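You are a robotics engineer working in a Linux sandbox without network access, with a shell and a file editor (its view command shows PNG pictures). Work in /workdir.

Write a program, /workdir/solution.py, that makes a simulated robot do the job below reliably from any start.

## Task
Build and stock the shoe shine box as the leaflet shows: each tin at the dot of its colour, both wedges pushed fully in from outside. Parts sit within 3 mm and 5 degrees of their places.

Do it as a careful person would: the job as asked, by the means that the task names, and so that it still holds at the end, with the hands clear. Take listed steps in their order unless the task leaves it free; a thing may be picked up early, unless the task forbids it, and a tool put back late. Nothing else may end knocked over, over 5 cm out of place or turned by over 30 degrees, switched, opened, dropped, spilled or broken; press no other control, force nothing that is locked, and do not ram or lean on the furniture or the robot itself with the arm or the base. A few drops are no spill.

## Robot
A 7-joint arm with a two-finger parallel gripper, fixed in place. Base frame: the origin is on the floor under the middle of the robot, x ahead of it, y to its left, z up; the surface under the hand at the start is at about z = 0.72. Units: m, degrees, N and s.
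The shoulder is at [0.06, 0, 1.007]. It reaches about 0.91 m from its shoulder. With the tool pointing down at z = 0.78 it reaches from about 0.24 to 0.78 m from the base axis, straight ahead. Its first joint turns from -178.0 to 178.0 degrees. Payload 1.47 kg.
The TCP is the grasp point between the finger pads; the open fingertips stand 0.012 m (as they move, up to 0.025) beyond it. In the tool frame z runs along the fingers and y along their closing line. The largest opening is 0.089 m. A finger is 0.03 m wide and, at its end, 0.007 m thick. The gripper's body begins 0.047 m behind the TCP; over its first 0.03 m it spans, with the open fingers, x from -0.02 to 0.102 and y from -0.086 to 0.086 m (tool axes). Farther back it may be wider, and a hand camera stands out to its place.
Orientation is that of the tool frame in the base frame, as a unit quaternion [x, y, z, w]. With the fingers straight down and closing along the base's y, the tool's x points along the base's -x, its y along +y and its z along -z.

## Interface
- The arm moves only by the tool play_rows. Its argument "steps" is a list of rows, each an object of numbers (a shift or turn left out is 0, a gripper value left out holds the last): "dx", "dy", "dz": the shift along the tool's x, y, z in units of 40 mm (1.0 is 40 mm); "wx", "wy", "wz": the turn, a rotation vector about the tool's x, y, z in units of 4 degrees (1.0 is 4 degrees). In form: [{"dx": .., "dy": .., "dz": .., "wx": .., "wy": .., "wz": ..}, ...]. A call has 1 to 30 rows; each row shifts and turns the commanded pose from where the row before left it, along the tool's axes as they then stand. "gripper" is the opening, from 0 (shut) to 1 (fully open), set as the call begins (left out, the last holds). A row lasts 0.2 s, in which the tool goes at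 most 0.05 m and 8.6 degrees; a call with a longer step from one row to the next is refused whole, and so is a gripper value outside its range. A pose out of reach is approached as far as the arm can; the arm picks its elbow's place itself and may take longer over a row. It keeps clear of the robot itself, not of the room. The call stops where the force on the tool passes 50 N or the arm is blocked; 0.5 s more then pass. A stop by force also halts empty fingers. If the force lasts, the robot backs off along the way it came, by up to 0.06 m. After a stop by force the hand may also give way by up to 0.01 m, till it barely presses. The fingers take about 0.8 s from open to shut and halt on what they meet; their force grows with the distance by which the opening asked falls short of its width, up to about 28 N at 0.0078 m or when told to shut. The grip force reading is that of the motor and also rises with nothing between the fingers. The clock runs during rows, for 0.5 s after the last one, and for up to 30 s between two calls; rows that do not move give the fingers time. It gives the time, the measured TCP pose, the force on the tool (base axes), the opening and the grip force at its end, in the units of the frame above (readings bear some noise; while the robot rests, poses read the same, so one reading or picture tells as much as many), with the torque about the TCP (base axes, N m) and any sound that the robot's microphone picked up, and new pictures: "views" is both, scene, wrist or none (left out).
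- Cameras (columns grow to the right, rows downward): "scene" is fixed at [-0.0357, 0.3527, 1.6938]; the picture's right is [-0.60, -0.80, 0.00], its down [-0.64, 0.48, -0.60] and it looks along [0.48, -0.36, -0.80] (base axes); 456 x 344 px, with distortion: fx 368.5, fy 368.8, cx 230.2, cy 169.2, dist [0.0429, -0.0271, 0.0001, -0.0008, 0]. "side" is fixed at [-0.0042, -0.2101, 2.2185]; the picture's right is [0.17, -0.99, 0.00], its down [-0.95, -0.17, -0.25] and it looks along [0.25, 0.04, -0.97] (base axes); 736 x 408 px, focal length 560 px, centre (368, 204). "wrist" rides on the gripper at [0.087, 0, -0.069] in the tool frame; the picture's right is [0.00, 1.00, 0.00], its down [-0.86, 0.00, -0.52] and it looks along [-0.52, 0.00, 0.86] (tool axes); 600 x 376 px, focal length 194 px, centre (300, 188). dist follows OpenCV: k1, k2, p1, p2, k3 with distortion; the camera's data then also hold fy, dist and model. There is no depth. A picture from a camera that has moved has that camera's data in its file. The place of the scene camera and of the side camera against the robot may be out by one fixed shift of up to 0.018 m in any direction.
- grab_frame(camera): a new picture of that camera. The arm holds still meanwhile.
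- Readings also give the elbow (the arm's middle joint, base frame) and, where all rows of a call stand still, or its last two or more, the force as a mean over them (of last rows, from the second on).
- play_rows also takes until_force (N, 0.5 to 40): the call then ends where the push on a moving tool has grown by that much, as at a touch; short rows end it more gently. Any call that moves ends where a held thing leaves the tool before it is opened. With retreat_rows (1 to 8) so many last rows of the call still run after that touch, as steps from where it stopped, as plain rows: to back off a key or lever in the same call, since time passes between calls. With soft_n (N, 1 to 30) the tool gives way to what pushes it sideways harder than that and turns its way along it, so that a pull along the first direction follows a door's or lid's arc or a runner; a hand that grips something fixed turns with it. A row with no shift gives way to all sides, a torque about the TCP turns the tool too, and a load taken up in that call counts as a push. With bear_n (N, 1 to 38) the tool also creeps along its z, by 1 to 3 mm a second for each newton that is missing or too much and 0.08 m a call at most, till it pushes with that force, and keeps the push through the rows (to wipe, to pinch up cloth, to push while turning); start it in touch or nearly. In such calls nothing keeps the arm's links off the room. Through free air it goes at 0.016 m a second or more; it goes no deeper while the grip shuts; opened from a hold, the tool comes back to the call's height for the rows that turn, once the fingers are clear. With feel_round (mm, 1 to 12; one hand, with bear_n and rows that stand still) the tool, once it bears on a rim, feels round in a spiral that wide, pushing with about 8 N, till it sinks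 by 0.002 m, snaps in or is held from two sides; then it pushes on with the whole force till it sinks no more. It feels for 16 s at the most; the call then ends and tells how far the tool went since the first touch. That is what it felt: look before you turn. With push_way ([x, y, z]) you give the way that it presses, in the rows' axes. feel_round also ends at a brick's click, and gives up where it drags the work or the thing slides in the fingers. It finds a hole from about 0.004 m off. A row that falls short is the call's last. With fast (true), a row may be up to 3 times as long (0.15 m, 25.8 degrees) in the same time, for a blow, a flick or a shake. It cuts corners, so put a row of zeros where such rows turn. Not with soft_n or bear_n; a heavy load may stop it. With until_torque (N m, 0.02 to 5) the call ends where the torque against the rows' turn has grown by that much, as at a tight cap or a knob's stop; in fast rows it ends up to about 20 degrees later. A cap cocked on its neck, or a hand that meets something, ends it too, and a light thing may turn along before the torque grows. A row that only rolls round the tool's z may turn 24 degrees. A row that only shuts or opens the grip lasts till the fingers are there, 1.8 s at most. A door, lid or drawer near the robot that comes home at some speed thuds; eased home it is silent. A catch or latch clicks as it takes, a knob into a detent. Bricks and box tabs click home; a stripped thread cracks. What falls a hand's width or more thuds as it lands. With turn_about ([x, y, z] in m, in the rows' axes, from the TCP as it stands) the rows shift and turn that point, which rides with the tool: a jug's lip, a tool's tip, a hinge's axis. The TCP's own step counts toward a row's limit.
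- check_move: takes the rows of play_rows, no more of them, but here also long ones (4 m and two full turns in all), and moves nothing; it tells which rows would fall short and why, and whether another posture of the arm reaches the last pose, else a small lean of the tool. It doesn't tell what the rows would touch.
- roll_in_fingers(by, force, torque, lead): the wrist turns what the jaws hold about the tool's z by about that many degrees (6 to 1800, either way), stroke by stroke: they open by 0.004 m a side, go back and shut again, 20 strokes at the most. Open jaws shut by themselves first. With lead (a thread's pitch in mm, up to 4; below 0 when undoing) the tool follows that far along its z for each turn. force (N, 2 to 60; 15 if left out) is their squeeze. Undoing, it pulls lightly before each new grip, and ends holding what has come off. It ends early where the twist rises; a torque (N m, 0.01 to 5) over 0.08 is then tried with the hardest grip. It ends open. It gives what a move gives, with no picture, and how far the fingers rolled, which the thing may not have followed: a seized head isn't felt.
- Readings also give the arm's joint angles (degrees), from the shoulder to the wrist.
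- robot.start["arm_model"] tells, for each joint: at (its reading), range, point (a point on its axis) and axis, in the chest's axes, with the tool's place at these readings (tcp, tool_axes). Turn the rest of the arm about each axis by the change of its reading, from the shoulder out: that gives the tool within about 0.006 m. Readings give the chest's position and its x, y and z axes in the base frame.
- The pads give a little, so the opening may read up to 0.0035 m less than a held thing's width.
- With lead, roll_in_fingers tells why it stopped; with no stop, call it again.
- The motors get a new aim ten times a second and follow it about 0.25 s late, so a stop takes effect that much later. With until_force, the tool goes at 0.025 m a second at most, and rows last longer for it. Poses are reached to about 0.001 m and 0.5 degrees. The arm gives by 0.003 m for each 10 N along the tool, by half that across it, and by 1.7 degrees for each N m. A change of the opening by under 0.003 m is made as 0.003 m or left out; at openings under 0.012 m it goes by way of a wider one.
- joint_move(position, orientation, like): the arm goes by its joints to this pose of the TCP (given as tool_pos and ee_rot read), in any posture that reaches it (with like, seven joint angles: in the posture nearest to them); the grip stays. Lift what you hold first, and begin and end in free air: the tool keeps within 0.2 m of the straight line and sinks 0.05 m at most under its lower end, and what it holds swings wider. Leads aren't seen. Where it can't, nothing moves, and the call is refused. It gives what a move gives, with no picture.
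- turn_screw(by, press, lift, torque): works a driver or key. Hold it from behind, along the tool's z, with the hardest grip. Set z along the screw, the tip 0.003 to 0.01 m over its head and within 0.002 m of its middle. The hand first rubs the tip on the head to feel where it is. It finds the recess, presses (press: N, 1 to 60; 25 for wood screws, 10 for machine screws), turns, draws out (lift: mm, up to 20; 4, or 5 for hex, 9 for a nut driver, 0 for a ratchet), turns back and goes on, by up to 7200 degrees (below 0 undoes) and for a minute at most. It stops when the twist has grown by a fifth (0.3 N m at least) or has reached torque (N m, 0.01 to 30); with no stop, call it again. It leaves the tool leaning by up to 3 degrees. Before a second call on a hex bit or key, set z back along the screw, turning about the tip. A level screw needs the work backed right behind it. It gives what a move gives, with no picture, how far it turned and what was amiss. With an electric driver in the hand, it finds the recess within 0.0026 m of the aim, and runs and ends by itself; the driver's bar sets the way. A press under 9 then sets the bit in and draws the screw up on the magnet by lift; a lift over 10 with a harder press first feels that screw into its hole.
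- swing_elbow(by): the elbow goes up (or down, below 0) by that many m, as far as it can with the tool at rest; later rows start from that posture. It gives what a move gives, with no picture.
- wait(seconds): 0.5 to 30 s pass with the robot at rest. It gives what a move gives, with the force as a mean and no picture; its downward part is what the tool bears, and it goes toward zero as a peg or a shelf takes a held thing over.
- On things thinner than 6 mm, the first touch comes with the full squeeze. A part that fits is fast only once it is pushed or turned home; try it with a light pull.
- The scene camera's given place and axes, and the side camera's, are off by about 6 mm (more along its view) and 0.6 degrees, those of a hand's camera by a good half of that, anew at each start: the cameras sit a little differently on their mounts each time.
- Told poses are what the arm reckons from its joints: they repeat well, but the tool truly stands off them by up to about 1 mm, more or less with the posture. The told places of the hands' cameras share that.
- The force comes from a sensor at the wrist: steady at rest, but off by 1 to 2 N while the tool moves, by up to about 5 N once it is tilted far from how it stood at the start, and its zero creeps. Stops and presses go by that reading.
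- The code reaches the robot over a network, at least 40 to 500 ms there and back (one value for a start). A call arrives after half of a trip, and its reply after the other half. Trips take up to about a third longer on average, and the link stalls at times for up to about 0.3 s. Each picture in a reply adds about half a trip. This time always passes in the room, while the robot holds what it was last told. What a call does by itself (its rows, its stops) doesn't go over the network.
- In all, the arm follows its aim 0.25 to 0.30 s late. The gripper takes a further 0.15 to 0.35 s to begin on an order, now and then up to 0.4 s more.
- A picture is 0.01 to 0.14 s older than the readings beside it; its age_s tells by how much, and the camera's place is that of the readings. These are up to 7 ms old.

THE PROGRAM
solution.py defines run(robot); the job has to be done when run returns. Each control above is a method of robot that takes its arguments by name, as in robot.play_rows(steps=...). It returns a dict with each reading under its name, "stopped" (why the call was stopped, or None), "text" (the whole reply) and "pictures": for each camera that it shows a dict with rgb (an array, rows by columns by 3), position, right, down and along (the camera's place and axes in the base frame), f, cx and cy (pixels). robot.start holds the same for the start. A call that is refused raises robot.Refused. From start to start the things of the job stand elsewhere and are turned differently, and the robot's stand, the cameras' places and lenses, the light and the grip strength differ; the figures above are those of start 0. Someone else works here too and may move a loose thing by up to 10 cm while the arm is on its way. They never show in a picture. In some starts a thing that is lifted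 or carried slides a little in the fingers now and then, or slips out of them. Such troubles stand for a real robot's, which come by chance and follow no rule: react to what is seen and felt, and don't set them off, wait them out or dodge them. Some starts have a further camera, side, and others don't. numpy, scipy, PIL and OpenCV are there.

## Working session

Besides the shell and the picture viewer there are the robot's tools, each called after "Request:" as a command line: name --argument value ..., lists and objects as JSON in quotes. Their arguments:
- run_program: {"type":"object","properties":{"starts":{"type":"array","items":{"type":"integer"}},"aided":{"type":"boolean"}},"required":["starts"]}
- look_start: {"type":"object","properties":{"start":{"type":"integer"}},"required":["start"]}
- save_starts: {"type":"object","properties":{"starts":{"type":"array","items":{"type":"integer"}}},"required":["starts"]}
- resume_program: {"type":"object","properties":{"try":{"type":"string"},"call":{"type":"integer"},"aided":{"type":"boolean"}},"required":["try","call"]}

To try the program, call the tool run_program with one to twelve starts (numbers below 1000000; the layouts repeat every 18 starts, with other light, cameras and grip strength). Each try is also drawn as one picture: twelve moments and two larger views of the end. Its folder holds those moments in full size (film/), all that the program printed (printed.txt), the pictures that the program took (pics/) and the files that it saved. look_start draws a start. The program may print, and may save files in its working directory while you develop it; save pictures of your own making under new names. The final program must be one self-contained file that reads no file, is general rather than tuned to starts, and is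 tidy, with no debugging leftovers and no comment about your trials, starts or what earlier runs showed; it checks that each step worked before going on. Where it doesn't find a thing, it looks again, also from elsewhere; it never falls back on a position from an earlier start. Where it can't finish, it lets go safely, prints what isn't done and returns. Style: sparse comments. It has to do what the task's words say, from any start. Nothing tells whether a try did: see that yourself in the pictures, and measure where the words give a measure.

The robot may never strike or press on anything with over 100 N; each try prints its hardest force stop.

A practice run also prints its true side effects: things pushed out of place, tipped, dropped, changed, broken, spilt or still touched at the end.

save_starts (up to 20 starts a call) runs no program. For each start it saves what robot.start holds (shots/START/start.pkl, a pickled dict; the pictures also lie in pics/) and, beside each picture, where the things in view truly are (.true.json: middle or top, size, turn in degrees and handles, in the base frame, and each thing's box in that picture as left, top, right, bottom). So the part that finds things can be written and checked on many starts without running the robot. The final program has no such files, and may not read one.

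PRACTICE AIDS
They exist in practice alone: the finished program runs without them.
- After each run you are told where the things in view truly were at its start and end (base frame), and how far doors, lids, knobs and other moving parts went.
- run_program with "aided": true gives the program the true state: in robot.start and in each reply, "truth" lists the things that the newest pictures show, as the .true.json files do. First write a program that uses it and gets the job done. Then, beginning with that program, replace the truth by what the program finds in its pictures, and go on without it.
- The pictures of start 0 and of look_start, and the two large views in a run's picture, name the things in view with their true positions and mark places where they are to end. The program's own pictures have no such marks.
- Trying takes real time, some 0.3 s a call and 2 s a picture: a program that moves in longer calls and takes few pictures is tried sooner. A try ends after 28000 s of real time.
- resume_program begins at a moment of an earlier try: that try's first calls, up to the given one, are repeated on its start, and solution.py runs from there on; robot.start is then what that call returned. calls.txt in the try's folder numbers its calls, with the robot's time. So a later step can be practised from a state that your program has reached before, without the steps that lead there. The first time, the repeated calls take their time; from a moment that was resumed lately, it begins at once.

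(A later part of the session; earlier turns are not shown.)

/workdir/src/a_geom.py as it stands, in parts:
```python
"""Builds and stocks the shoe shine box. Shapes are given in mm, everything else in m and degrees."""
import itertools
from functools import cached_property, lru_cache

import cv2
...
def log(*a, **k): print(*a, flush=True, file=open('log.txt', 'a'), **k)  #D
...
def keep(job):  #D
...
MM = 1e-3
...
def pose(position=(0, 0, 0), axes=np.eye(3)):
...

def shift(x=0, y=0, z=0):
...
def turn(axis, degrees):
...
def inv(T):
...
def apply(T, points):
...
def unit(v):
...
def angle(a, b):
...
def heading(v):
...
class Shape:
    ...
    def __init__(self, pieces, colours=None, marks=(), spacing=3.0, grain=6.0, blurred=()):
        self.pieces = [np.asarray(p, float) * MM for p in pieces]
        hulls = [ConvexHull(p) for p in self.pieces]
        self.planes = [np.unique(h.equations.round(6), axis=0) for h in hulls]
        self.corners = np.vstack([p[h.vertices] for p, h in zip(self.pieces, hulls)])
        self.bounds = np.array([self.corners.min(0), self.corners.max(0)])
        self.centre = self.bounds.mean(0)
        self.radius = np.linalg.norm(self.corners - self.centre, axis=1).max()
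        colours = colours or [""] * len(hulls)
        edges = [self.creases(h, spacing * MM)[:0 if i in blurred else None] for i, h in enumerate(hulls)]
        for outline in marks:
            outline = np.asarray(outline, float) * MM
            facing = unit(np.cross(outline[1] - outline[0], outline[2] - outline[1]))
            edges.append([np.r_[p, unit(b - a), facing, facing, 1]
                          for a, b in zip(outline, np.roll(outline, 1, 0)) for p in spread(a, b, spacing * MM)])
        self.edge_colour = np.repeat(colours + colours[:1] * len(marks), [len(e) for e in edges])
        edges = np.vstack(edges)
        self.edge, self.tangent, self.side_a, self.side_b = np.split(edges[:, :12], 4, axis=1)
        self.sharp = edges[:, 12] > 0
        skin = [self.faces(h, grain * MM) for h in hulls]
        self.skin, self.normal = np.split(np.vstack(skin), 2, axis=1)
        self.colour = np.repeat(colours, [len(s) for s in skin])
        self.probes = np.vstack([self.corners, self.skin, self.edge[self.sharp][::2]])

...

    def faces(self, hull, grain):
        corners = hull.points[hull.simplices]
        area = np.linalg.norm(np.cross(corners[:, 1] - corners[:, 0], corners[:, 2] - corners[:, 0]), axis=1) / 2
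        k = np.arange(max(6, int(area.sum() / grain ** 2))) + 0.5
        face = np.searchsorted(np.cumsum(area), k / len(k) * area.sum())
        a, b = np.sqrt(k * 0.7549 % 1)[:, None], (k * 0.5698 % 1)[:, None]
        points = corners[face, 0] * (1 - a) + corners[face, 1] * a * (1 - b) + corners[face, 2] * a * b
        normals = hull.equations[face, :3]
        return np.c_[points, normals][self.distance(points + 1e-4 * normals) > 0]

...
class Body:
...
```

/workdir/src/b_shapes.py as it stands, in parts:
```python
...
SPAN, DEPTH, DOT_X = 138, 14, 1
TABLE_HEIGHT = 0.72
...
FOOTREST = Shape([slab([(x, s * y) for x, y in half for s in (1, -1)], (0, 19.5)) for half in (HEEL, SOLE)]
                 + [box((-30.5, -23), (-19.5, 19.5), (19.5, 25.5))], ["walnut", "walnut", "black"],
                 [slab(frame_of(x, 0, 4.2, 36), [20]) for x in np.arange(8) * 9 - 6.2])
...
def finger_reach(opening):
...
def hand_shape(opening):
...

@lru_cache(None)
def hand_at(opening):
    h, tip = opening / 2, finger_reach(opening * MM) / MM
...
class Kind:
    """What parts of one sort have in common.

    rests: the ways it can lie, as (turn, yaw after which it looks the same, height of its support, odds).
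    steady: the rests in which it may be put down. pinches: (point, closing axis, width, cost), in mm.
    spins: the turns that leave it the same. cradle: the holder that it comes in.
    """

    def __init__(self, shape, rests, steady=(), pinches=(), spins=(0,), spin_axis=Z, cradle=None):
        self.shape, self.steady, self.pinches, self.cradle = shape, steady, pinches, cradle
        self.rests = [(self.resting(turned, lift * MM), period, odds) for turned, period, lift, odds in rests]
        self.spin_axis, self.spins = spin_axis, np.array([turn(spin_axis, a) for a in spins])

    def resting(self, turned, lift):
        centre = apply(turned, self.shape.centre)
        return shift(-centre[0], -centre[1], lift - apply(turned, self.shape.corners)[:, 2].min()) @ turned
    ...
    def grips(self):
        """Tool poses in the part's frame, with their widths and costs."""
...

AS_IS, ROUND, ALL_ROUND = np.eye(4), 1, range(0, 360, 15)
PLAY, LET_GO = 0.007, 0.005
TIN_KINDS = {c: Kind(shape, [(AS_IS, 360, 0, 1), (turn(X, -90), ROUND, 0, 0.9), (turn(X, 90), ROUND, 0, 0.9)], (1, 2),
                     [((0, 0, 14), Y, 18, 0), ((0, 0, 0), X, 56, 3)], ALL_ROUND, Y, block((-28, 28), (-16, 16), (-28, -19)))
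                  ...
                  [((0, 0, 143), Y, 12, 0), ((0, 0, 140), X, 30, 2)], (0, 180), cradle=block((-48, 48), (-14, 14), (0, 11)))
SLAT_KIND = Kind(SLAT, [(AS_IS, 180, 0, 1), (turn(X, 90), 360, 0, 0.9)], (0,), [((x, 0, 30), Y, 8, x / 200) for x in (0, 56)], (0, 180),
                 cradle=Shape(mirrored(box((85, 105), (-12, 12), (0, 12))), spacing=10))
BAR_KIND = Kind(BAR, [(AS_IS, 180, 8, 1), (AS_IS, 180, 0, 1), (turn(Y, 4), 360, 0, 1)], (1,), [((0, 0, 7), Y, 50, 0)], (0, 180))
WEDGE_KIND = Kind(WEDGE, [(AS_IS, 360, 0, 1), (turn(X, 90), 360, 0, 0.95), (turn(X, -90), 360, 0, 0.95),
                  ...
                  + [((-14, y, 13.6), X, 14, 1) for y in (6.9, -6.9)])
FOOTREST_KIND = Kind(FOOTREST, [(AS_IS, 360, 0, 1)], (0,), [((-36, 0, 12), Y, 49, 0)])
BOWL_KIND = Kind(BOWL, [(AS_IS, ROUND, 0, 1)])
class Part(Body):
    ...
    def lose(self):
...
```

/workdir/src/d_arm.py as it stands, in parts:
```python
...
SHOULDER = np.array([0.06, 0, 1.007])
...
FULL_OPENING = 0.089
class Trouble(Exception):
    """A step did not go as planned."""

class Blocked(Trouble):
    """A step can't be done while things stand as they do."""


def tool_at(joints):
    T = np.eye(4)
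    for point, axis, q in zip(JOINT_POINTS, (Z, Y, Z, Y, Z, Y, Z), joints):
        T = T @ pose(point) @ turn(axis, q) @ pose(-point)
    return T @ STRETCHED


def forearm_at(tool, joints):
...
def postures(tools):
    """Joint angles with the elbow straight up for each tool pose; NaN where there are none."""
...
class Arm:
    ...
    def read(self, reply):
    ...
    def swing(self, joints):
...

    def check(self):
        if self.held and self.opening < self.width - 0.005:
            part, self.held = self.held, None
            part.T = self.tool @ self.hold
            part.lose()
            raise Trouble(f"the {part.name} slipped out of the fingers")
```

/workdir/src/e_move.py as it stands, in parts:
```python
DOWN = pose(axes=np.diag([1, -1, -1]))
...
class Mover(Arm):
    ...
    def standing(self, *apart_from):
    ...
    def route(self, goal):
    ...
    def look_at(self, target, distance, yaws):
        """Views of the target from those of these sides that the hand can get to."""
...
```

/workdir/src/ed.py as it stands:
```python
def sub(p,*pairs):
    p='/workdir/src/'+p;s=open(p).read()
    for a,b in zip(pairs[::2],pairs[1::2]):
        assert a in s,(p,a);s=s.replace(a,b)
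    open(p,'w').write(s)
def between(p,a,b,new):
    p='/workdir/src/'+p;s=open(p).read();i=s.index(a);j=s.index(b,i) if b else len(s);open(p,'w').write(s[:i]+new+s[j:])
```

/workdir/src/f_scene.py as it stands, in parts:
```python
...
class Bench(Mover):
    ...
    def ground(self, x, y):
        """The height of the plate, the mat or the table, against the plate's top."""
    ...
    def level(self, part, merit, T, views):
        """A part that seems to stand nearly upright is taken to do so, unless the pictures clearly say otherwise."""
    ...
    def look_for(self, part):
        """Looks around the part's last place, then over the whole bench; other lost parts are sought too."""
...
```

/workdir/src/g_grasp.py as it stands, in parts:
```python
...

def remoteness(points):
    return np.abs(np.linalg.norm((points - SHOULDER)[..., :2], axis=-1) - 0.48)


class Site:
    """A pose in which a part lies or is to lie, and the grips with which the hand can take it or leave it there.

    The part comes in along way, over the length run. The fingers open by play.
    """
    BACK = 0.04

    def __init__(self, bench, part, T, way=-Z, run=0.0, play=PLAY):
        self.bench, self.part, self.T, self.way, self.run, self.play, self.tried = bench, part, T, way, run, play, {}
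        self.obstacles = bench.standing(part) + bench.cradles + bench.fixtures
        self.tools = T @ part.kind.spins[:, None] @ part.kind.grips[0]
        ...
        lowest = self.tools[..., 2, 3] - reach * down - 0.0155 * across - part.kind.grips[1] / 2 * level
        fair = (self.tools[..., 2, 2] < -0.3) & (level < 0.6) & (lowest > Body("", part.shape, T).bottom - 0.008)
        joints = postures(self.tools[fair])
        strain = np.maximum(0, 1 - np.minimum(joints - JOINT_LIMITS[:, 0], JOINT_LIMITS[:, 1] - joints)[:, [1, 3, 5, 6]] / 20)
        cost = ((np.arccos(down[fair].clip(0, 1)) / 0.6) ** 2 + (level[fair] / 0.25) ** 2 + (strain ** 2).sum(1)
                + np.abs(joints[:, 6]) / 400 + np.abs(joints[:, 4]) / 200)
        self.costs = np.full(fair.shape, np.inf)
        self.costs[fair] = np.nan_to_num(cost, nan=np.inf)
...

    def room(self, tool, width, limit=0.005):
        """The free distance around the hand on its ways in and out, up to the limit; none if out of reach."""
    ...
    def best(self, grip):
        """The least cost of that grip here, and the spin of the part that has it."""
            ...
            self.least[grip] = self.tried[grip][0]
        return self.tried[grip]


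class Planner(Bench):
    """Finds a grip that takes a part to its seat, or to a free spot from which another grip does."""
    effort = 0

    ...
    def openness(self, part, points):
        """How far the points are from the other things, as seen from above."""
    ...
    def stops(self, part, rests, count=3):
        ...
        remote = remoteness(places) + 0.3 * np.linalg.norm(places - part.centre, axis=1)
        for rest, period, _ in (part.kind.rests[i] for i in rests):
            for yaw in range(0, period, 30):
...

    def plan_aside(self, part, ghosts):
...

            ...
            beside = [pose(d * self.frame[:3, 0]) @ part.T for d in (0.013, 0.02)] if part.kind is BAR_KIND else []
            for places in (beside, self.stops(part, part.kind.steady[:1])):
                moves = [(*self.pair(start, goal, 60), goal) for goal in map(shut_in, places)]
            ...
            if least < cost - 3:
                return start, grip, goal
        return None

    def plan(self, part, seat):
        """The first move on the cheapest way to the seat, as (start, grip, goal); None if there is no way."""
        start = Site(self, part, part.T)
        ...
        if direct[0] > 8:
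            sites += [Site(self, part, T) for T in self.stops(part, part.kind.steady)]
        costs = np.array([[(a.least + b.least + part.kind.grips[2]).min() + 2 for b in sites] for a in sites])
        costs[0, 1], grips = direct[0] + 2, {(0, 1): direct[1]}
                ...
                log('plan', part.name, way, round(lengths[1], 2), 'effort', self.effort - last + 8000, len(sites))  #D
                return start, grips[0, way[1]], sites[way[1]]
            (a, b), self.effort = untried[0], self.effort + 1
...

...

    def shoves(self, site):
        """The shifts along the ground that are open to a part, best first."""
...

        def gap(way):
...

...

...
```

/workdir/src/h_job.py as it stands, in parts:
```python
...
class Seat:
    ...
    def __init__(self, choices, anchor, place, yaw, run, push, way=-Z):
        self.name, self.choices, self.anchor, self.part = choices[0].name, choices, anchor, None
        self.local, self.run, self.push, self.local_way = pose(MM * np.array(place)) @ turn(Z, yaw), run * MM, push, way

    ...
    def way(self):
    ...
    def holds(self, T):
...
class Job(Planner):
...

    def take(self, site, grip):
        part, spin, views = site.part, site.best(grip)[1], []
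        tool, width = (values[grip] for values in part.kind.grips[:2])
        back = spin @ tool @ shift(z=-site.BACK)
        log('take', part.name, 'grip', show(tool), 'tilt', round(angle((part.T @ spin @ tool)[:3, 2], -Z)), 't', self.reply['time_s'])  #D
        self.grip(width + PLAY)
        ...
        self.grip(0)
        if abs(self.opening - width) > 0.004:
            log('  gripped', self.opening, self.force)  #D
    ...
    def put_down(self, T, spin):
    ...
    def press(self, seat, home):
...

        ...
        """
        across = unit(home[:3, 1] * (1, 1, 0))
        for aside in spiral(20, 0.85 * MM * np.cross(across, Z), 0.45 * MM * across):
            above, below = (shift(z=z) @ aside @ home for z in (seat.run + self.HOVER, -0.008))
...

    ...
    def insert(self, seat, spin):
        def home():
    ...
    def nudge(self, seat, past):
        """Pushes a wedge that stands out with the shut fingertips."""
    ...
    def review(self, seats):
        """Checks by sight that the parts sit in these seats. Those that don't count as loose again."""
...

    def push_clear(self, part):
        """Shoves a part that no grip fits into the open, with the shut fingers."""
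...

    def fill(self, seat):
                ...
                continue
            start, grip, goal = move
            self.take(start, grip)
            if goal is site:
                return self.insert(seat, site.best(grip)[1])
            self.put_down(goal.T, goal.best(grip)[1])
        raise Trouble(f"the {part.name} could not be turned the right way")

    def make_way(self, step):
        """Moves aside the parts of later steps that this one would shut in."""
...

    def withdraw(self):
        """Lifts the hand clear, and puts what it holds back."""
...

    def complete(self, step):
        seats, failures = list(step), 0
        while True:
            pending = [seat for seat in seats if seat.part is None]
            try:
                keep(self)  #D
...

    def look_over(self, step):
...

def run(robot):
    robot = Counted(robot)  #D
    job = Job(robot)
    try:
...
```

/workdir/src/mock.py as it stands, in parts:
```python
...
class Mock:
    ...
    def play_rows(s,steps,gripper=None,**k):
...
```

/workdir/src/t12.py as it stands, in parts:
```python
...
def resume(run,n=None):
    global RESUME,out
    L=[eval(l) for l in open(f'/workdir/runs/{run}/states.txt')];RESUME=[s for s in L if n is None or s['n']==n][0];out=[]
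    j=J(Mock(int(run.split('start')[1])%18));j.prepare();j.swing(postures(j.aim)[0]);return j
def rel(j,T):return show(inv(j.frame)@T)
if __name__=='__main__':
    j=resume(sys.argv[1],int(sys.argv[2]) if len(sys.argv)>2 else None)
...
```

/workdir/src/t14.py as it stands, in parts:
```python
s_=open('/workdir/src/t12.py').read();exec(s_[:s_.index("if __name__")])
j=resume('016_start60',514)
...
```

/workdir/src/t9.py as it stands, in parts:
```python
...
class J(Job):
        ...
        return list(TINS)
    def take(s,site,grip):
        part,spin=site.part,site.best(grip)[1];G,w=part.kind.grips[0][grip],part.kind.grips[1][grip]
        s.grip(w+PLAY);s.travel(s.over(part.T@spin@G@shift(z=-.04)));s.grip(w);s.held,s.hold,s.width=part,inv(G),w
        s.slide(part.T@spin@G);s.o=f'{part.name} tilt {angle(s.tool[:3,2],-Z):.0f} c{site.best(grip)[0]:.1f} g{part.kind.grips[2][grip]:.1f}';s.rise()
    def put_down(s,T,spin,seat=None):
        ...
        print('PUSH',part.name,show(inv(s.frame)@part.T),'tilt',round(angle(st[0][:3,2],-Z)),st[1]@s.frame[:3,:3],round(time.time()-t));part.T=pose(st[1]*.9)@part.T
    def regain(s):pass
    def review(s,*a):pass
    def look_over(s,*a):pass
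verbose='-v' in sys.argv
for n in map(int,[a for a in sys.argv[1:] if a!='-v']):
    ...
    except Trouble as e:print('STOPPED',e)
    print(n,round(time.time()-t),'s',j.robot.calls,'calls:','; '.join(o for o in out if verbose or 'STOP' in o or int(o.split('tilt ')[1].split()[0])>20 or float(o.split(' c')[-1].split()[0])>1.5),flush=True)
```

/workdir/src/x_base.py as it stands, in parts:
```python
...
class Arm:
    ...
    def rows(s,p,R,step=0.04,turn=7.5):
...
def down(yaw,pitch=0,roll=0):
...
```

```bash
cd /workdir && export OMP_NUM_THREADS=1 OPENBLAS_NUM_THREADS=1 && cp -r src src_ctx5 && python - <<'E'
exec(open('/workdir/src/ed.py').read())
sub('a_geom.py','import itertools\n','import itertools\nfrom collections import namedtuple\n',
 '        self.pieces = [np.asarray(p, float) * MM for p in pieces]\n','        self.pieces, self.grain = [np.asarray(p, float) * MM for p in pieces], grain * MM\n',
 'skin = [self.faces(h, grain * MM) for h in hulls]','skin = [self.faces(h) for h in hulls]',
 'def faces(self, hull, grain):','def faces(self, hull):','area.sum() / grain ** 2','area.sum() / self.grain ** 2')
between('b_shapes.py','    @lru_cache(None)\n    def admits','\n\nAS_IS, ROUND','''    def clears(self, tool, width):
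        """Whether the hand can come up to that pose and touch the part with its pads alone."""
        part = Body("part", self.shape, AS_IS)
        return all(Body("hand", hand_shape(width + wider), tool @ shift(z=-back)).gap(part, need) >= need
                   for wider, back, need in ((2 * MM, 0, 0.2 * MM), (PLAY, 0, 2 * MM), (PLAY, 0.015, 2 * MM), (PLAY, 0.03, 2 * MM)))

    @lru_cache(None)
    def admits(self, grip):
        return self.clears(self.grips[0][grip], self.grips[1][grip])
''')
sub('b_shapes.py','''(0,), [((x, 0, 30), Y, 8, x / 200) for x in (0, 56)], (0, 180),
''','''(0,),
                 [((x, 0, 30), Y, 8, x / 200) for x in (0, 56)] + [((x, 0, 19), Z, 38, x / 100) for x in (0, 40, 80)], (0, 180),
''',
'FOOTREST_KIND = Kind(FOOTREST, [(AS_IS, 360, 0, 1)], (0,), [((-36, 0, 12), Y, 49, 0)])',
'''FOOTREST_KIND = Kind(FOOTREST, [(AS_IS, 360, 0, 1), (turn(Y, -76), 360, 0, 0.5), (turn(Y, 184), 360, 0, 0.8),
                                (turn(X, 90), 360, 0, 0.8), (turn(X, -90), 360, 0, 0.8)], (0, 1),
                     [((-36, 0, 12), Y, 49, 0), ((25, 0, 10), Y, 55, 3), ((25, 0, 10), Z, 20, 3)])''')
between('d_arm.py','class Blocked','def tool_at','')
between('d_arm.py','    def check(self):',None,'''    def check(self):
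        if self.held and self.opening < self.width - 0.005:
            self.grip(0)
            self.width = self.opening
            if self.opening < 0.003:
                part, self.held = self.held, None
                part.T = self.tool @ self.hold
                part.lose()
                raise Trouble(f"the {part.name} slipped out of the fingers")
''')
sub('g_grasp.py','''def remoteness(points):''','''# The tool's pose is given in the part's frame after the spin. The fingers may shut by slack more than the width.
Grip = namedtuple("Grip", "spin tool width slack")
# With no stop, the part goes to its seat.
Move = namedtuple("Move", "grip stop spin")


def remoteness(points):''',
'''        fair = (self.tools[..., 2, 2] < -0.3) & (level < 0.6) & (lowest > Body("", part.shape, T).bottom - 0.008)
''','''        housing = self.tools[..., 2, 3] + 0.047 * down - 0.05 * level - 0.02 * across
        fair = (self.tools[..., 2, 2] < 0.05) & (lowest > Body("", part.shape, T).bottom - 0.008) & (housing > TABLE_HEIGHT + 0.01)
''',
'''        return self.tried[grip]
''','''        return self.tried[grip]

    def move_to(self, goal, grip):
        tools, widths, _ = self.part.kind.grips
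        return Move(Grip(self.best(grip)[1], tools[grip], widths[grip], 0.004), None if goal.run else goal.T, goal.best(grip)[1])
''',
'for rest, period, _ in (part.kind.rests[i] for i in rests):','for rest, period, _ in rests:',
'self.stops(part, part.kind.steady[:1])','self.stops(part, part.kind.steady[:1])',
'                return start, grip, goal\n','                return start.move_to(goal, grip)\n',
'the cheapest way to the seat, as (start, grip, goal); None','the cheapest way to the seat; None',
'return start, grips[0, way[1]], sites[way[1]]','return start.move_to(sites[way[1]], grips[0, way[1]])')
sub('b_shapes.py','''        self.shape, self.steady, self.pinches, self.cradle = shape, steady, pinches, cradle
''','''        self.shape, self.pinches, self.cradle = shape, pinches, cradle
''','''in rests]
''','''in rests]
        self.steady = [self.rests[i] for i in steady]
''')
between('g_grasp.py','    def shoves(self, site):',None,'''    def plan_rescue(self, part):
        """A move that takes a hemmed-in part into the open, as it lies, by whatever hold the pads can get."""
        here, rest = Site(self, part, part.T), part.kind.resting(pose(axes=(inv(self.frame) @ part.T)[:3, :3]), 0)
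        stops = sorted(self.stops(part, [(rest, 360, 1)]), key=lambda T: -self.openness(part, apply(T, part.shape.corners)).min())
        for k, (tool, width) in enumerate(holds(part)[:8000]):  #D
            pass  #D
        for tool, width in holds(part)[:8000]:
            grip = Grip(AS_IS, inv(part.T) @ tool, width, width - 0.003)
            if here.room(tool, width) > 1.2 * MM and part.kind.clears(grip.tool, width):
                for T in stops:
                    if here.room(T @ grip.tool, width) > 4 * MM:
                        return Move(grip, T, AS_IS)
        return None
''')
sub('g_grasp.py','''        for k, (tool, width) in enumerate(holds(part)[:8000]):  #D
            pass  #D
''','','''class Site:''','''def holds(part):
    """Tool poses in reach, square to the part or not, in which the pads get hold of it, with their widths; firmest first."""
    skin, normals = apply(part.T, part.shape.skin) - part.centre, part.shape.normal @ part.T[:3, :3].T
    found = []
    for yaw, lean, roll in itertools.product(range(0, 180, 12), range(-48, 49, 12), range(-24, 25, 12)):
        axes = (turn(Z, yaw) @ turn(Y, lean) @ turn(X, roll) @ DOWN)[:3, :3]
        local, facing = skin @ axes, np.outer((-1, 1), normals @ axes[:, 1]).clip(0, 1) ** 6
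        for aside, depth in itertools.product(np.arange(-0.06, 0.061, 0.006), (0.004, 0.007, 0.012, 0.02)):
            under = np.abs(local[:, 0] - aside) < 0.0155
            tip = local[under, 2].min(initial=1) + depth
            between = under & (local[:, 2] < tip)
            if between.any():
                points = local[between]
                sides = np.array([[points[:, 1].min()], [points[:, 1].max()]])
                touch = facing[:, between] * np.exp(-np.abs(points[:, 1] - sides) / 0.004) + 1e-9
                area, width = touch.sum(1).min() * part.shape.grain ** 2, np.ptp(sides)
                skew = angle(np.diff(touch @ points / touch.sum(1, keepdims=True), axis=0)[0], Y)
                if area > 20 * MM ** 2 and 0.006 < width < 0.075 and skew < 25:
                    tool = pose(part.centre, axes) @ shift(aside, sides.mean(), tip - finger_reach(width))
                    cost = (skew / 15) ** 2 + (lean / 45) ** 2 + (aside / 0.03) ** 2 - np.log(min(area, 250 * MM ** 2))
                    found += [(cost, tool @ turn(Z, side), width) for side in (0, 180)]
    found.sort(key=lambda hold: hold[0])
    return [hold[1:] for hold, joints in zip(found, postures([hold[1] for hold in found])) if not np.isnan(joints[0])]


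class Site:''')
sub('h_job.py','''seat.run * MM''' if 0 else '''        self.name, self.choices, self.anchor, self.part = choices[0].name, choices, anchor, None
''','''        self.name, self.choices, self.anchor, self.part, self.put_off = choices[0].name, choices, anchor, None, 0
''',
'''    def take(self, site, grip):
        part, spin, views = site.part, site.best(grip)[1], []
        tool, width = (values[grip] for values in part.kind.grips[:2])
        back = spin @ tool @ shift(z=-site.BACK)
''','''    def take(self, part, grip):
        spin, tool, width, slack = grip
        back, views = spin @ tool @ shift(z=-Site.BACK), []
''','if abs(self.opening - width) > 0.004:','if not width - slack < self.opening < width + 0.004:',
'''        across = unit(home[:3, 1] * (1, 1, 0))
''','''        across = unit((seat.T[:3, 1] if abs(home[2, 1]) > 0.7 else home[:3, 1]) * (1, 1, 0))
''')
between('h_job.py','    def push_clear','    def make_way','''    def relocate(self, part, move):
        self.take(part, move.grip)
        self.put_down(move.stop, move.spin)
        self.regain()

    def fill(self, seat):
        loose = [part for part in seat.choices if not part.seated]
        part = min(loose, key=lambda p: np.inf if p.T is None else np.linalg.norm(p.centre - seat.T[:3, 3]) + (not p.upright))
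        for attempt in range(6):
            if part.T is None:
                self.look_for(part)
            if part.T is None:
                raise Trouble(f"the {part.name} was not found")
            move = self.plan(part, Site(self, part, seat.T, seat.way, seat.run + 0.004, LET_GO))
            if not move and seat.put_off and not attempt:
                move = self.plan_rescue(part)
                log('rescue', part.name, bool(move))  #D
            if not move:
                break
            if move.stop is None:
                self.take(part, move.grip)
                return self.insert(seat, move.spin)
            self.relocate(part, move)
        seat.put_off += 1
        raise Trouble(f"no grip gets the {part.name} to its place")

''')
sub('h_job.py','''                    start, grip, goal = move
                    self.take(start, grip)
                    self.put_down(goal.T, goal.best(grip)[1])
                    self.regain()
''','''                    self.relocate(part, move)
''','''        seats, failures = list(step), 0
        while True:
            pending = [seat for seat in seats if seat.part is None]
''','''        for failures in itertools.count(1):
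            try:
                while True:
                    pass
''')
between('h_job.py','    def complete(self, step):','\n\ndef run(robot)','''    def advance(self, step):
        """Fills the step's open seats; one that could not be filled waits for the others."""
        self.regain()
        if not any(seat.part for seat in step):
            self.make_way(step)
        for seat in sorted(step, key=lambda seat: seat.put_off):
            if seat.part is None:
                keep(self)  #D
                self.fill(seat)
                self.regain()
        keep(self)  #D
        if step[0].sideways and not self.steps[-1][0].part:
            self.nudge(step[0], 0.0008)  # pushing in the second wedge eases the first
        if len(step) > 1:
            self.look_at(np.mean([seat.part.centre for seat in step], axis=0), 0.25, [heading(self.frame[:3, 0])])
            self.review(step)

    def complete(self, step):
        for tries_left in range(6 + len(step), -1, -1):
            try:
                return self.advance(step)
            except Trouble as trouble:
                log("TROUBLE", trouble, self.reply["time_s"], self.robot.n, self.stopped, self.force)  #D
                self.withdraw()
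                keep(self)  #D
                if not tries_left:
                    raise
                print(f"Trying again: {trouble}.")

    def build(self):
        for step in self.steps:
            if all(seat.part for seat in step): continue  #D
            self.complete(step)
        self.complete(self.steps[-2])  # the footrest may have shaken the wedges
''')
sub('t9.py','''    def take(s,site,grip):
        part,spin=site.part,site.best(grip)[1];G,w=part.kind.grips[0][grip],part.kind.grips[1][grip]
''','''    def take(s,part,grip):
        spin,G,w,_=grip
''',"tilt {angle(s.tool[:3,2],-Z):.0f} c{site.best(grip)[0]:.1f} g{part.kind.grips[2][grip]:.1f}'","tilt {angle(s.tool[:3,2],-Z):.0f} w{w*1e3:.0f}'",
" or float(o.split(' c')[-1].split()[0])>1.5","")
between('t9.py','    def push_clear','    def regain','')
sub('t9.py','    def look_over(s,*a):pass\n','')
E
time python src/t9.py 10 -v 2>&1 | cut -c1-1500 | tail -12; time python src/t12.py 016_start60 514
```

```text
plan beige brush [0, 22, 1] 16.79 effort 2738 92
plan beige brush [0, 1] 7.88 effort 0 2
plan end panel [0, 1] 2.09 effort 0 2
plan end panel [0, 1] 2.11 effort 0 2
aside top bar inf 0.7475229256876869 2
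plan slat [0, 1] 2.91 effort 0 2
plan slat [0, 1] 3.93 effort 0 2
plan top bar [0, 1] 2.75 effort 0 2
plan wedge [0, 1] 4.87 effort 0 2
plan wedge [0, 1] 4.73 effort 0 2
plan footrest [0, 1] 3.55 effort 0 2
10 32 s 257 calls: black tin tilt 0 w18 -> 0; brown tin tilt 15 w18 -> 0; red tin tilt 0 w18 -> 0; blue tin tilt 15 w18 -> 0; black brush tilt 0 w33 -> 0; bottle tilt 0 w30 -> 0; bottle tilt 0 w30 -> 0; dauber tilt 15 w22 -> 15; beige brush tilt 38 w36 -> 38 STOP; beige brush tilt 45 w35 -> 45 STOP; beige brush tilt 45 w33 -> 45; end panel tilt 0 w12 -> 0; end panel tilt 0 w12 -> 0; top bar tilt 0 w50 -> 0 STOP; slat tilt 0 w8 -> 0; slat tilt 0 w8 -> 0; top bar tilt 0 w50 -> 0; wedge tilt 0 w14 -> 0; wedge tilt 0 w14 -> 0; footrest tilt 0 w49 -> 0
plan wedge [0, 1] 4.72 effort 0 2
TROUBLE no grip gets the wedge to its place 13 0 None [0. 0. 0.]
Trying again: no grip gets the wedge to its place.
rescue wedge True
plan wedge [0, 30, 1] 16.43 effort 2335 110
plan wedge [0, 1] 4.5 effort 0 2
plan footrest [0, 1] 3.44 effort 0 2
wedge tilt 1 w14 -> 0; wedge tilt 12 w20 -> 12 STOP; wedge tilt 63 w14 -> 30 STOP; wedge tilt 0 w14 -> 0; footrest tilt 1 w49 -> 0
real	0m32.742s
user	0m32.523s
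sys	0m0.123s

real	0m12.741s
user	0m12.654s
sys	0m0.056s
```

```bash
cd /workdir && export OMP_NUM_THREADS=1 OPENBLAS_NUM_THREADS=1
cat > src/t17.py <<'E'
# offline: put a part at a random place in a given rest, and plan its step: t17.py name rest count [seed]
s_=open('/workdir/src/t12.py').read();exec(s_[:s_.index("if __name__")])
import io,contextlib
name,ri,count=sys.argv[1],int(sys.argv[2]),int(sys.argv[3]);rng=np.random.default_rng(int(sys.argv[4]) if len(sys.argv)>4 else 0)
log=lambda *a,**k:None
runs=['016_start%d'%k for k in (57,58,62,63,66,69,70)]
for it in range(count):
    run=runs[it%7];j=resume(run);S=sum(j.steps,[]);idx=max(i for i,s in enumerate(S) if name in s.name)
    n=[st['n'] for st in map(eval,open(f'/workdir/runs/{run}/states.txt')) if all(st['seats'][:idx]) and not st['seats'][idx]][-1]
    j=resume(run,n);seat=sum(j.steps,[])[idx];step=[t for t in j.steps if seat in t][0];p=[p for p in seat.choices if not p.seated][0]
    a,b=apply(inv(j.frame),p.centre),apply(inv(j.frame),seat.T[:3,3])
    for _ in range(3000):
        xy=(a+(b-a)*rng.random())[:2]+rng.normal(0,.05,2);T=j.frame@shift(*xy,float(j.ground(xy[0],xy[1])))@turn(Z,rng.random()*360)@p.kind.rests[ri][0]
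        if min(Body('',p.shape,shift(z=.001)@T).gap(o,.001) for o in j.standing(p)+j.cradles+j.fixtures)>0 and abs(xy[0])<.17:break
    else:print('no place');continue
    p.T=T;t=time.time();j.review=lambda *a:None
    try:
        with contextlib.redirect_stdout(io.StringIO()):j.complete(step)
        r='ok'
    except Trouble as e:r='FAIL '+str(e)
    print(run[-2:],(xy*1e3).round(),r,round(time.time()-t),'s', '; '.join(o.split('tilt ')[1] for o in out if name in o),flush=True)
E
(python src/t17.py slat 1 7 > v/a.txt; python src/t17.py footrest 2 5 > v/b.txt) & (python src/t17.py panel 1 7 > v/c.txt; python src/t17.py tin 1 5 > v/d.txt;python src/t17.py dauber 1 5 > v/e.txt); wait; tail -n 9 v/[a-e].txt
```

```text
Still running in the background as job /tmp/bash_jobs.1000/7fb2da494a86 (pid 5572).Traceback (most recent call last):
  File "/workdir/src/t17.py", line 11, in <module>
    a,b=apply(inv(j.frame),p.centre),apply(inv(j.frame),seat.T[:3,3])
                           ^^^^^^^^
  File "/workdir/src/a_geom.py", line 211, in centre
    return apply(self.T, self.shape.centre)
  File "/workdir/src/a_geom.py", line 65, in apply
    return np.asarray(points) @ T[:3, :3].T + T[:3, 3]
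                                ~^^^^^^^^
TypeError: 'NoneType' object is not subscriptable
```

```bash
cd /workdir && tail -n 9 v/[a-e].txt; ps aux | grep t17 | head
```

```text
==> v/a.txt <==
57 [-137.  190.] FAIL no grip gets the slat to its place 61 s 12 w42 -> 12 STOP; 48 w46 -> 48 STOP; 48 w46 -> 48 STOP; 48 w46 -> 48 STOP; 48 w46 -> 48 STOP; 48 w46 -> 48 STOP; 48 w46 -> 48 STOP; 48 w46 -> 48 STOP
58 [-156.   42.] FAIL no grip gets the slat to its place 50 s 0 w40 -> 0 STOP; 0 w40 -> 0 STOP; 0 w40 -> 0 STOP; 0 w40 -> 0 STOP; 0 w40 -> 0 STOP; 0 w40 -> 0 STOP; 0 w40 -> 0 STOP; 0 w40 -> 0 STOP
62 [-133.  223.] FAIL no grip gets the slat to its place 43 s 12 w38 -> 12 STOP; 0 w39 -> 0 STOP; 0 w39 -> 0 STOP; 0 w39 -> 0 STOP; 0 w39 -> 0 STOP; 0 w39 -> 0 STOP; 0 w39 -> 0 STOP; 0 w39 -> 0 STOP
63 [ -59. -280.] FAIL no grip gets the slat to its place 126 s 
66 [-153.  -31.] FAIL no grip gets the slat to its place 163 s 

==> v/c.txt <==
57 [  27. -387.] ok 3 s 0 w30 -> 90 STOP; 0 w12 -> 0
58 [ -83. -296.] ok 1 s 0 w30 -> 90
62 [   2. -363.] ok 1 s 45 w30 -> 45
63 [  60. -326.] ok 1 s 30 w30 -> 60
66 [  15. -309.] ok 3 s 15 w30 -> 15 STOP; 45 w30 -> 45
69 [  27. -339.] ok 2 s 15 w30 -> 15 STOP; 45 w30 -> 45
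70 [  42. -379.] ok 1 s 30 w30 -> 60

==> v/d.txt <==
57 [ 14. 145.] FAIL no grip gets the blue tin to its place 96 s 0 w56 -> 0 STOP; 0 w55 -> 0 STOP; 0 w55 -> 0 STOP; 0 w55 -> 0 STOP; 0 w55 -> 0 STOP; 0 w55 -> 0 STOP; 0 w55 -> 0 STOP; 0 w55 -> 0 STOP; 0 w55 -> 0 STOP; 0 w55 -> 0 STOP
58 [ 36. -12.] FAIL no grip gets the blue tin to its place 99 s 0 w55 -> 0 STOP; 0 w56 -> 0 STOP; 0 w56 -> 0 STOP; 0 w56 -> 0 STOP; 0 w56 -> 0 STOP; 0 w56 -> 0 STOP; 0 w56 -> 0 STOP; 0 w56 -> 0 STOP; 0 w56 -> 0 STOP; 0 w56 -> 0 STOP
62 [ 78. -22.] FAIL no grip gets the blue tin to its place 97 s 0 w55 -> 0 STOP; 0 w55 -> 0 STOP; 0 w55 -> 0 STOP; 0 w55 -> 0 STOP; 0 w55 -> 0 STOP; 0 w55 -> 0 STOP; 0 w55 -> 0 STOP; 0 w55 -> 0 STOP; 0 w55 -> 0 STOP; 0 w55 -> 0 STOP
63 [ 14. -30.] FAIL no grip gets the blue tin to its place 90 s 0 w56 -> 0 STOP; 0 w56 -> 0 STOP; 0 w56 -> 0 STOP; 0 w55 -> 0 STOP; 0 w55 -> 0 STOP; 0 w55 -> 0 STOP; 0 w55 -> 0 STOP; 0 w55 -> 0 STOP; 0 w55 -> 0 STOP; 0 w55 -> 0 STOP
66 [  5. -33.] FAIL no grip gets the blue tin to its place 77 s 0 w55 -> 0 STOP; 0 w56 -> 0 STOP; 0 w56 -> 0 STOP; 0 w56 -> 0 STOP; 0 w56 -> 0 STOP; 0 w56 -> 0 STOP; 0 w56 -> 0 STOP; 0 w56 -> 0 STOP; 0 w56 -> 0 STOP; 0 w56 -> 0 STOP

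==> v/e.txt <==
57 [ -24. -123.] ok 8 s 20 w22 -> 20 STOP; 55 w22 -> 30
58 [  92. -306.] ok 7 s 66 w22 -> 65 STOP; 40 w22 -> 45
62 [ -38. -266.] ok 7 s 5 w22 -> 5 STOP; 25 w22 -> 60
63 [ -64. -101.] ok 5 s 29 w22 -> 25 STOP; 25 w22 -> 60
agent     5599  0.0  0.0   4320  2652 ?        S    18:57   0:00 grep t17
```

```bash
cd /workdir && pkill -f t17.py; sleep 1; pkill -f t17.py; export OMP_NUM_THREADS=1 OPENBLAS_NUM_THREADS=1 && python - <<'E'
exec(open('/workdir/src/ed.py').read())
sub('b_shapes.py','(turn(X, 90), ROUND, 0, 0.9)], (1, 2),','(turn(X, 90), ROUND, 0, 0.9)], (1, 2, 0),')
sub('b_shapes.py','[(AS_IS, 360, 0, 1), (turn(X, -90), ROUND','[(AS_IS, 360, 0, 1), (turn(X, -90), ROUND')
sub('g_grasp.py','''        cost = ((np.arccos(down[fair].clip(0, 1)) / 0.6) ** 2 + (level[fair] / 0.25) ** 2 + (strain ** 2).sum(1)
                + np.abs(joints[:, 6]) / 400 + np.abs(joints[:, 4]) / 200)
''','''        lean = np.degrees(np.arccos(down[fair].clip(0, 1)))
        cost = ((lean / 34) ** 2 + (np.maximum(0, lean - 55) / 10) ** 2 + (level[fair] / 0.25) ** 2 + (strain ** 2).sum(1)
                + np.abs(joints[:, 6]) / 400 + np.abs(joints[:, 4]) / 200)
''')
sub('t17.py',"a,b=apply(inv(j.frame),p.centre)","a,b=apply(inv(j.frame),p.centre if p.T is not None else p.last_place if p.last_place is not None else seat.T[:3,3])")
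E
cat > src/t14.py <<'E'
s_=open('/workdir/src/t12.py').read();exec(s_[:s_.index("if __name__")])
import collections
for run in ['016_start57','016_start62']:
  j=resume(run);S=sum(j.steps,[]);idx=max(i for i,s in enumerate(S) if 'slat' in s.name)
  n=[st['n'] for st in map(eval,open(f'/workdir/runs/{run}/states.txt')) if all(st['seats'][:idx]) and not st['seats'][idx]][-1]
  j=resume(run,n);seat=sum(j.steps,[])[idx];p=[p for p in seat.choices if not p.seated][0];K=p.kind
  s=Site(j,p,seat.T,seat.way,seat.run+.004,LET_GO);rows=[];print(apply(inv(j.frame),SHOULDER))
  for sp,g in zip(*np.nonzero(np.isfinite(s.costs)&(K.grips[1]>.02))):
    if not K.admits(int(g)):continue
    tool,wd=s.tools[sp,g],K.grips[1][g]
    gaps={o.name+str(i):min(Body('h',hand_shape(wd+k),tool).gap(o,.02) for k in (0,LET_GO)) for i,o in enumerate(s.obstacles)}
    worst=min(gaps,key=gaps.get);q=postures(tool)[0]
    fa={o.name+str(i):forearm_at(tool,q).gap(o,.03) for i,o in enumerate(s.obstacles)};fw=min(fa,key=fa.get)
    rows.append((gaps[worst],worst,fw,round(fa[fw]*1e3),round(1e3*s.room(tool,wd),1),(apply(inv(j.frame),tool[:3,3])*1e3).round(),(j.frame[:3,:3].T@tool[:3,2]).round(2),q.round()))
  rows.sort(key=lambda r:-r[0]);print(len(rows))
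  for r in rows[:8]:print(round(r[0]*1e3,1),*r[1:])
E
timeout 500 python src/t14.py
```

```text
[-0.443  0.078  0.257]
1943
-4.4 furniture30 base plate0 30 0.0 [-74.  99.  41.] [ 0.71 -0.71 -0.  ] [ 90.  36.   0. 146. -90.  90. -88.]
-4.4 furniture30 base plate0 30 0.0 [-77. 102.  41.] [ 0.71 -0.71 -0.  ] [ 91.  36.   0. 146. -89.  90. -88.]
-4.4 furniture30 base plate0 30 0.0 [-79. 104.  41.] [ 0.71 -0.71 -0.  ] [ 92.  36.   0. 146. -88.  90. -88.]
-4.4 furniture30 base plate0 30 0.0 [-75.  91.  41.] [ 0.71 -0.71 -0.  ] [ 89.  36.   0. 147. -91.  90. -87.]
-4.4 furniture30 base plate0 30 0.0 [-74.  99.  41.] [ 0.71 -0.71 -0.  ] [ 90.  36.   0. 146. -90.  90.  92.]
-4.4 furniture30 base plate0 30 0.0 [-78.  95.  41.] [ 0.71 -0.71 -0.  ] [ 90.  36.   0. 147. -90.  90. -87.]
-4.4 furniture30 base plate0 30 0.0 [-87.  83.  41.] [ 0.5  -0.87 -0.  ] [ 89.  38.   0. 139. -77.  91. -93.]
-4.4 furniture30 base plate0 30 0.0 [-90.  87.  41.] [ 0.5  -0.87 -0.  ] [ 89.  38.   0. 139. -76.  91. -93.]
[-0.444  0.074  0.255]
1935
-4.4 furniture30 base plate0 30 0.0 [-90. -32.  41.] [0.97 0.26 0.  ] [-12.  35.   0. 157. 108.  93.  79.]
-4.4 furniture30 base plate0 30 0.0 [-81. -18.  41.] [0.71 0.71 0.  ] [-10.  38.   0. 138.  80.  91.  94.]
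-4.4 furniture30 base plate0 30 0.0 [-81. -18.  41.] [0.71 0.71 0.  ] [-10.  38.   0. 138.  80.  91.  94.]
-4.4 furniture30 base plate0 30 0.0 [-86. -22.  41.] [0.87 0.5  0.  ] [-12.  35.   0. 148.  93.  90.  86.]
-4.4 furniture30 base plate0 30 0.0 [-86. -22.  41.] [0.87 0.5  0.  ] [-12.  35.   0. 148.  93.  90.  86.]
-4.4 furniture30 base plate0 30 0.0 [-88. -16.  41.] [0.71 0.71 0.  ] [-11.  38.   0. 139.  79.  91.  93.]
-4.4 furniture30 base plate0 30 0.0 [-88. -16.  41.] [0.71 0.71 0.  ] [-11.  38.   0. 139.  79.  91.  93.]
-4.4 furniture30 base plate0 30 0.0 [-92. -12.  41.] [0.71 0.71 0.  ] [-11.  38.   0. 140.  79.  91.  92.]
```

```bash
cd /workdir && export OMP_NUM_THREADS=1 OPENBLAS_NUM_THREADS=1 && python - <<'E'
exec(open('/workdir/src/ed.py').read())
sub('b_shapes.py','spin_axis=Z, cradle=None):','spin_axis=Z, cradle=None, perches=()):',
'self.shape, self.pinches, self.cradle = shape, pinches, cradle','self.shape, self.pinches, self.cradle, self.perches = shape, pinches, cradle, perches',
'''the holder that it comes in.
''','''the holder that it comes in.
    perches: poses on the half-built box in which it may be put down, in the plate's frame.
''',
'''(0, 12))), spacing=10))
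''','''(0, 12))), spacing=10),
                 perches=[pose(MM * np.array((x, 8, 70 - DEPTH))) @ turn(Z, 90) for x in (59, -59)])
''')
sub('g_grasp.py','''            sites += [Site(self, part, T) for T in self.stops(part, part.kind.steady)]
''','''            stops = [*self.stops(part, part.kind.steady), *(self.plate.T @ perch for perch in part.kind.perches)]
            sites += [Site(self, part, T) for T in stops]
''')
E
(timeout 500 python src/t17.py slat 1 7 > v/a.txt) & (timeout 200 python src/t17.py tin 1 7 > v/d.txt; timeout 100 python src/t17.py panel 1 3 > v/c.txt;timeout 250 python src/t17.py footrest 2 4 > v/b.txt); wait; tail -n 9 v/[a-d].txt | cut -c1-200
```

```text
==> v/a.txt <==
57 [-137.  190.] ok 4 s 15 w38 -> 90 STOP; 0 w8 -> 0
58 [-156.   42.] ok 3 s 15 w38 -> 90 STOP; 0 w8 -> 0
62 [-133.  223.] FAIL no grip gets the slat to its place 46 s 12 w38 -> 12 STOP; 0 w39 -> 0 STOP; 0 w39 -> 0 STOP; 0 w39 -> 0 STOP; 0 w39 -> 0 STOP; 0 w39 -> 0 STOP; 0 w39 -> 0 STOP; 0 w39 -> 0 STOP
63 [ -59. -280.] FAIL no grip gets the slat to its place 127 s 
66 [-153.  -31.] ok 2 s 15 w38 -> 90 STOP; 0 w8 -> 0
69 [-143.   45.] ok 3 s 15 w38 -> 90 STOP; 0 w8 -> 0
70 [-133.  -88.] FAIL no grip gets the slat to its place 52 s 36 w38 -> 36 STOP; 12 w38 -> 12 STOP; 12 w38 -> 12 STOP; 12 w38 -> 12 STOP; 12 w38 -> 12 STOP; 12 w38 -> 12 STOP; 12 w38 -> 12 STOP; 12 w3

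==> v/b.txt <==
57 [-55. 349.] ok 4 s 41 w49 -> 59 STOP; 31 w49 -> 45
58 [144.  -8.] ok 8 s 24 w57 -> 24 STOP; 41 w49 -> 59 STOP; 31 w49 -> 45
62 [-18. 246.] ok 4 s 41 w49 -> 59 STOP; 31 w49 -> 45
63 [-160.  -55.] ok 8 s 17 w56 -> 17 STOP; 41 w49 -> 59 STOP; 31 w49 -> 45

==> v/c.txt <==
57 [  27. -387.] ok 4 s 0 w30 -> 0 STOP; 45 w30 -> 45
58 [ -83. -296.] ok 3 s 0 w30 -> 0 STOP; 45 w30 -> 45
62 [   2. -363.] ok 1 s 45 w30 -> 45

==> v/d.txt <==
57 [ 14. 145.] ok 4 s 45 w56 -> 45 STOP; 0 w18 -> 0
58 [ 36. -12.] ok 3 s 45 w56 -> 45 STOP; 0 w18 -> 0
62 [ 78. -22.] ok 4 s 45 w56 -> 45 STOP; 0 w18 -> 0
63 [ 14. -30.] ok 3 s 45 w56 -> 45 STOP; 0 w18 -> 0
66 [  5. -33.] ok 4 s 45 w56 -> 45 STOP; 0 w18 -> 0
69 [ 32. -31.] ok 4 s 45 w56 -> 45 STOP; 0 w18 -> 0
70 [ 20. -24.] ok 4 s 45 w56 -> 45 STOP; 0 w18 -> 0
```

```bash
cd /workdir && export OMP_NUM_THREADS=1 OPENBLAS_NUM_THREADS=1 && python - <<'E'
exec(open('/workdir/src/ed.py').read())
sub('b_shapes.py',''' + [((x, 0, 19), Z, 38, x / 100) for x in (0, 40, 80)], (0, 180),
''','''
                 + [((x, y, 19), Z, 38, x / 25) for x in (0, 40) for y in (2.4, -2.4)], (0, 180),
''')
E
(timeout 400 python src/t17.py slat 1 7 > v/a.txt) & (timeout 400 python src/t17.py slat 1 7 1 > v/b.txt); wait; tail -n 9 v/[a-b].txt | cut -c1-150
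```

```text
==> v/a.txt <==
57 [-137.  190.] ok 4 s 30 w38 -> 90 STOP; 0 w8 -> 0
58 [-156.   42.] ok 3 s 30 w38 -> 90 STOP; 0 w8 -> 0
62 [-133.  223.] ok 3 s 30 w38 -> 90 STOP; 0 w8 -> 0
63 [ -59. -280.] ok 4 s 45 w38 -> 90 STOP; 0 w8 -> 0
66 [-153.  -31.] ok 3 s 15 w38 -> 90 STOP; 0 w8 -> 0
69 [-143.   45.] ok 3 s 30 w38 -> 90 STOP; 0 w8 -> 0
70 [-133.  -88.] FAIL no grip gets the slat to its place 54 s 36 w38 -> 36 STOP; 12 w38 -> 12 STOP; 12 w38 -> 12 STOP; 12 w38 -> 12 STOP; 12 w38 -> 12

==> v/b.txt <==
57 [-120.  110.] FAIL no grip gets the slat to its place 54 s 
58 [-158.  -37.] ok 4 s 30 w38 -> 90 STOP; 0 w8 -> 0
62 [-158.   41.] ok 3 s 30 w38 -> 90 STOP; 0 w8 -> 0
63 [-139.  -17.] ok 4 s 30 w38 -> 90 STOP; 0 w8 -> 0
66 [ -87. -243.] ok 2 s 30 w38 -> 90 STOP; 0 w8 -> 0
69 [-128.   28.] ok 3 s 30 w38 -> 90 STOP; 0 w8 -> 0
70 [ -84. -232.] ok 3 s 30 w38 -> 90 STOP; 15 w8 -> 15
```

```bash
cd /workdir && cat > src/x_drop.py <<'E'
# practice only: lets go of some parts in mid-carry, to exercise the recovery
import traceback
ODDS = {"tin": .2, "brush": .3, "bottle": .25, "dauber": .5, "panel": .25, "slat": .25, "bar": .4, "wedge": .3, "footrest": .5}
class Job(Job):
    rng, dropped = None, []
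    def travel(self, goal):
        self.rng = self.rng or np.random.default_rng(int(self.robot.start['pictures']['wrist']['rgb'].sum()))
        p = self.held
        if p and p not in self.dropped and np.linalg.norm((goal - self.tool)[:3, 3]) > .08:
            self.dropped.append(p)
            if self.rng.random() < ODDS[p.name.split()[-1]]:
                stop = self.route(goal)[0]
                mid = self.joints + self.rng.uniform(.1, .8) * (stop - self.joints)
                self.swing(mid)
                way = unit((tool_at(stop) - self.tool)[:3, 3]) @ self.aim[:3, :3] * .012 / .04
                log('LETGO', p.name, (apply(inv(self.frame) @ self.tool @ self.hold, p.shape.centre) * 1e3).round())
                self.read(self.robot.play_rows(steps=[dict(zip(('dx', 'dy', 'dz'), way.tolist()))] * 3, gripper=(self.width + .012) / FULL_OPENING))
                self.aim = self.tool
                self.grip(0)
                self.check()
        super().travel(goal)
    def complete(self, step):
        try: super().complete(step)
        except Trouble as e:
            log('STEPFAILED', e)
            if step[0].name in ('end panel', 'top bar'): raise
E
python src/build.py x_drop.py
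```

```text
1693 lines
```

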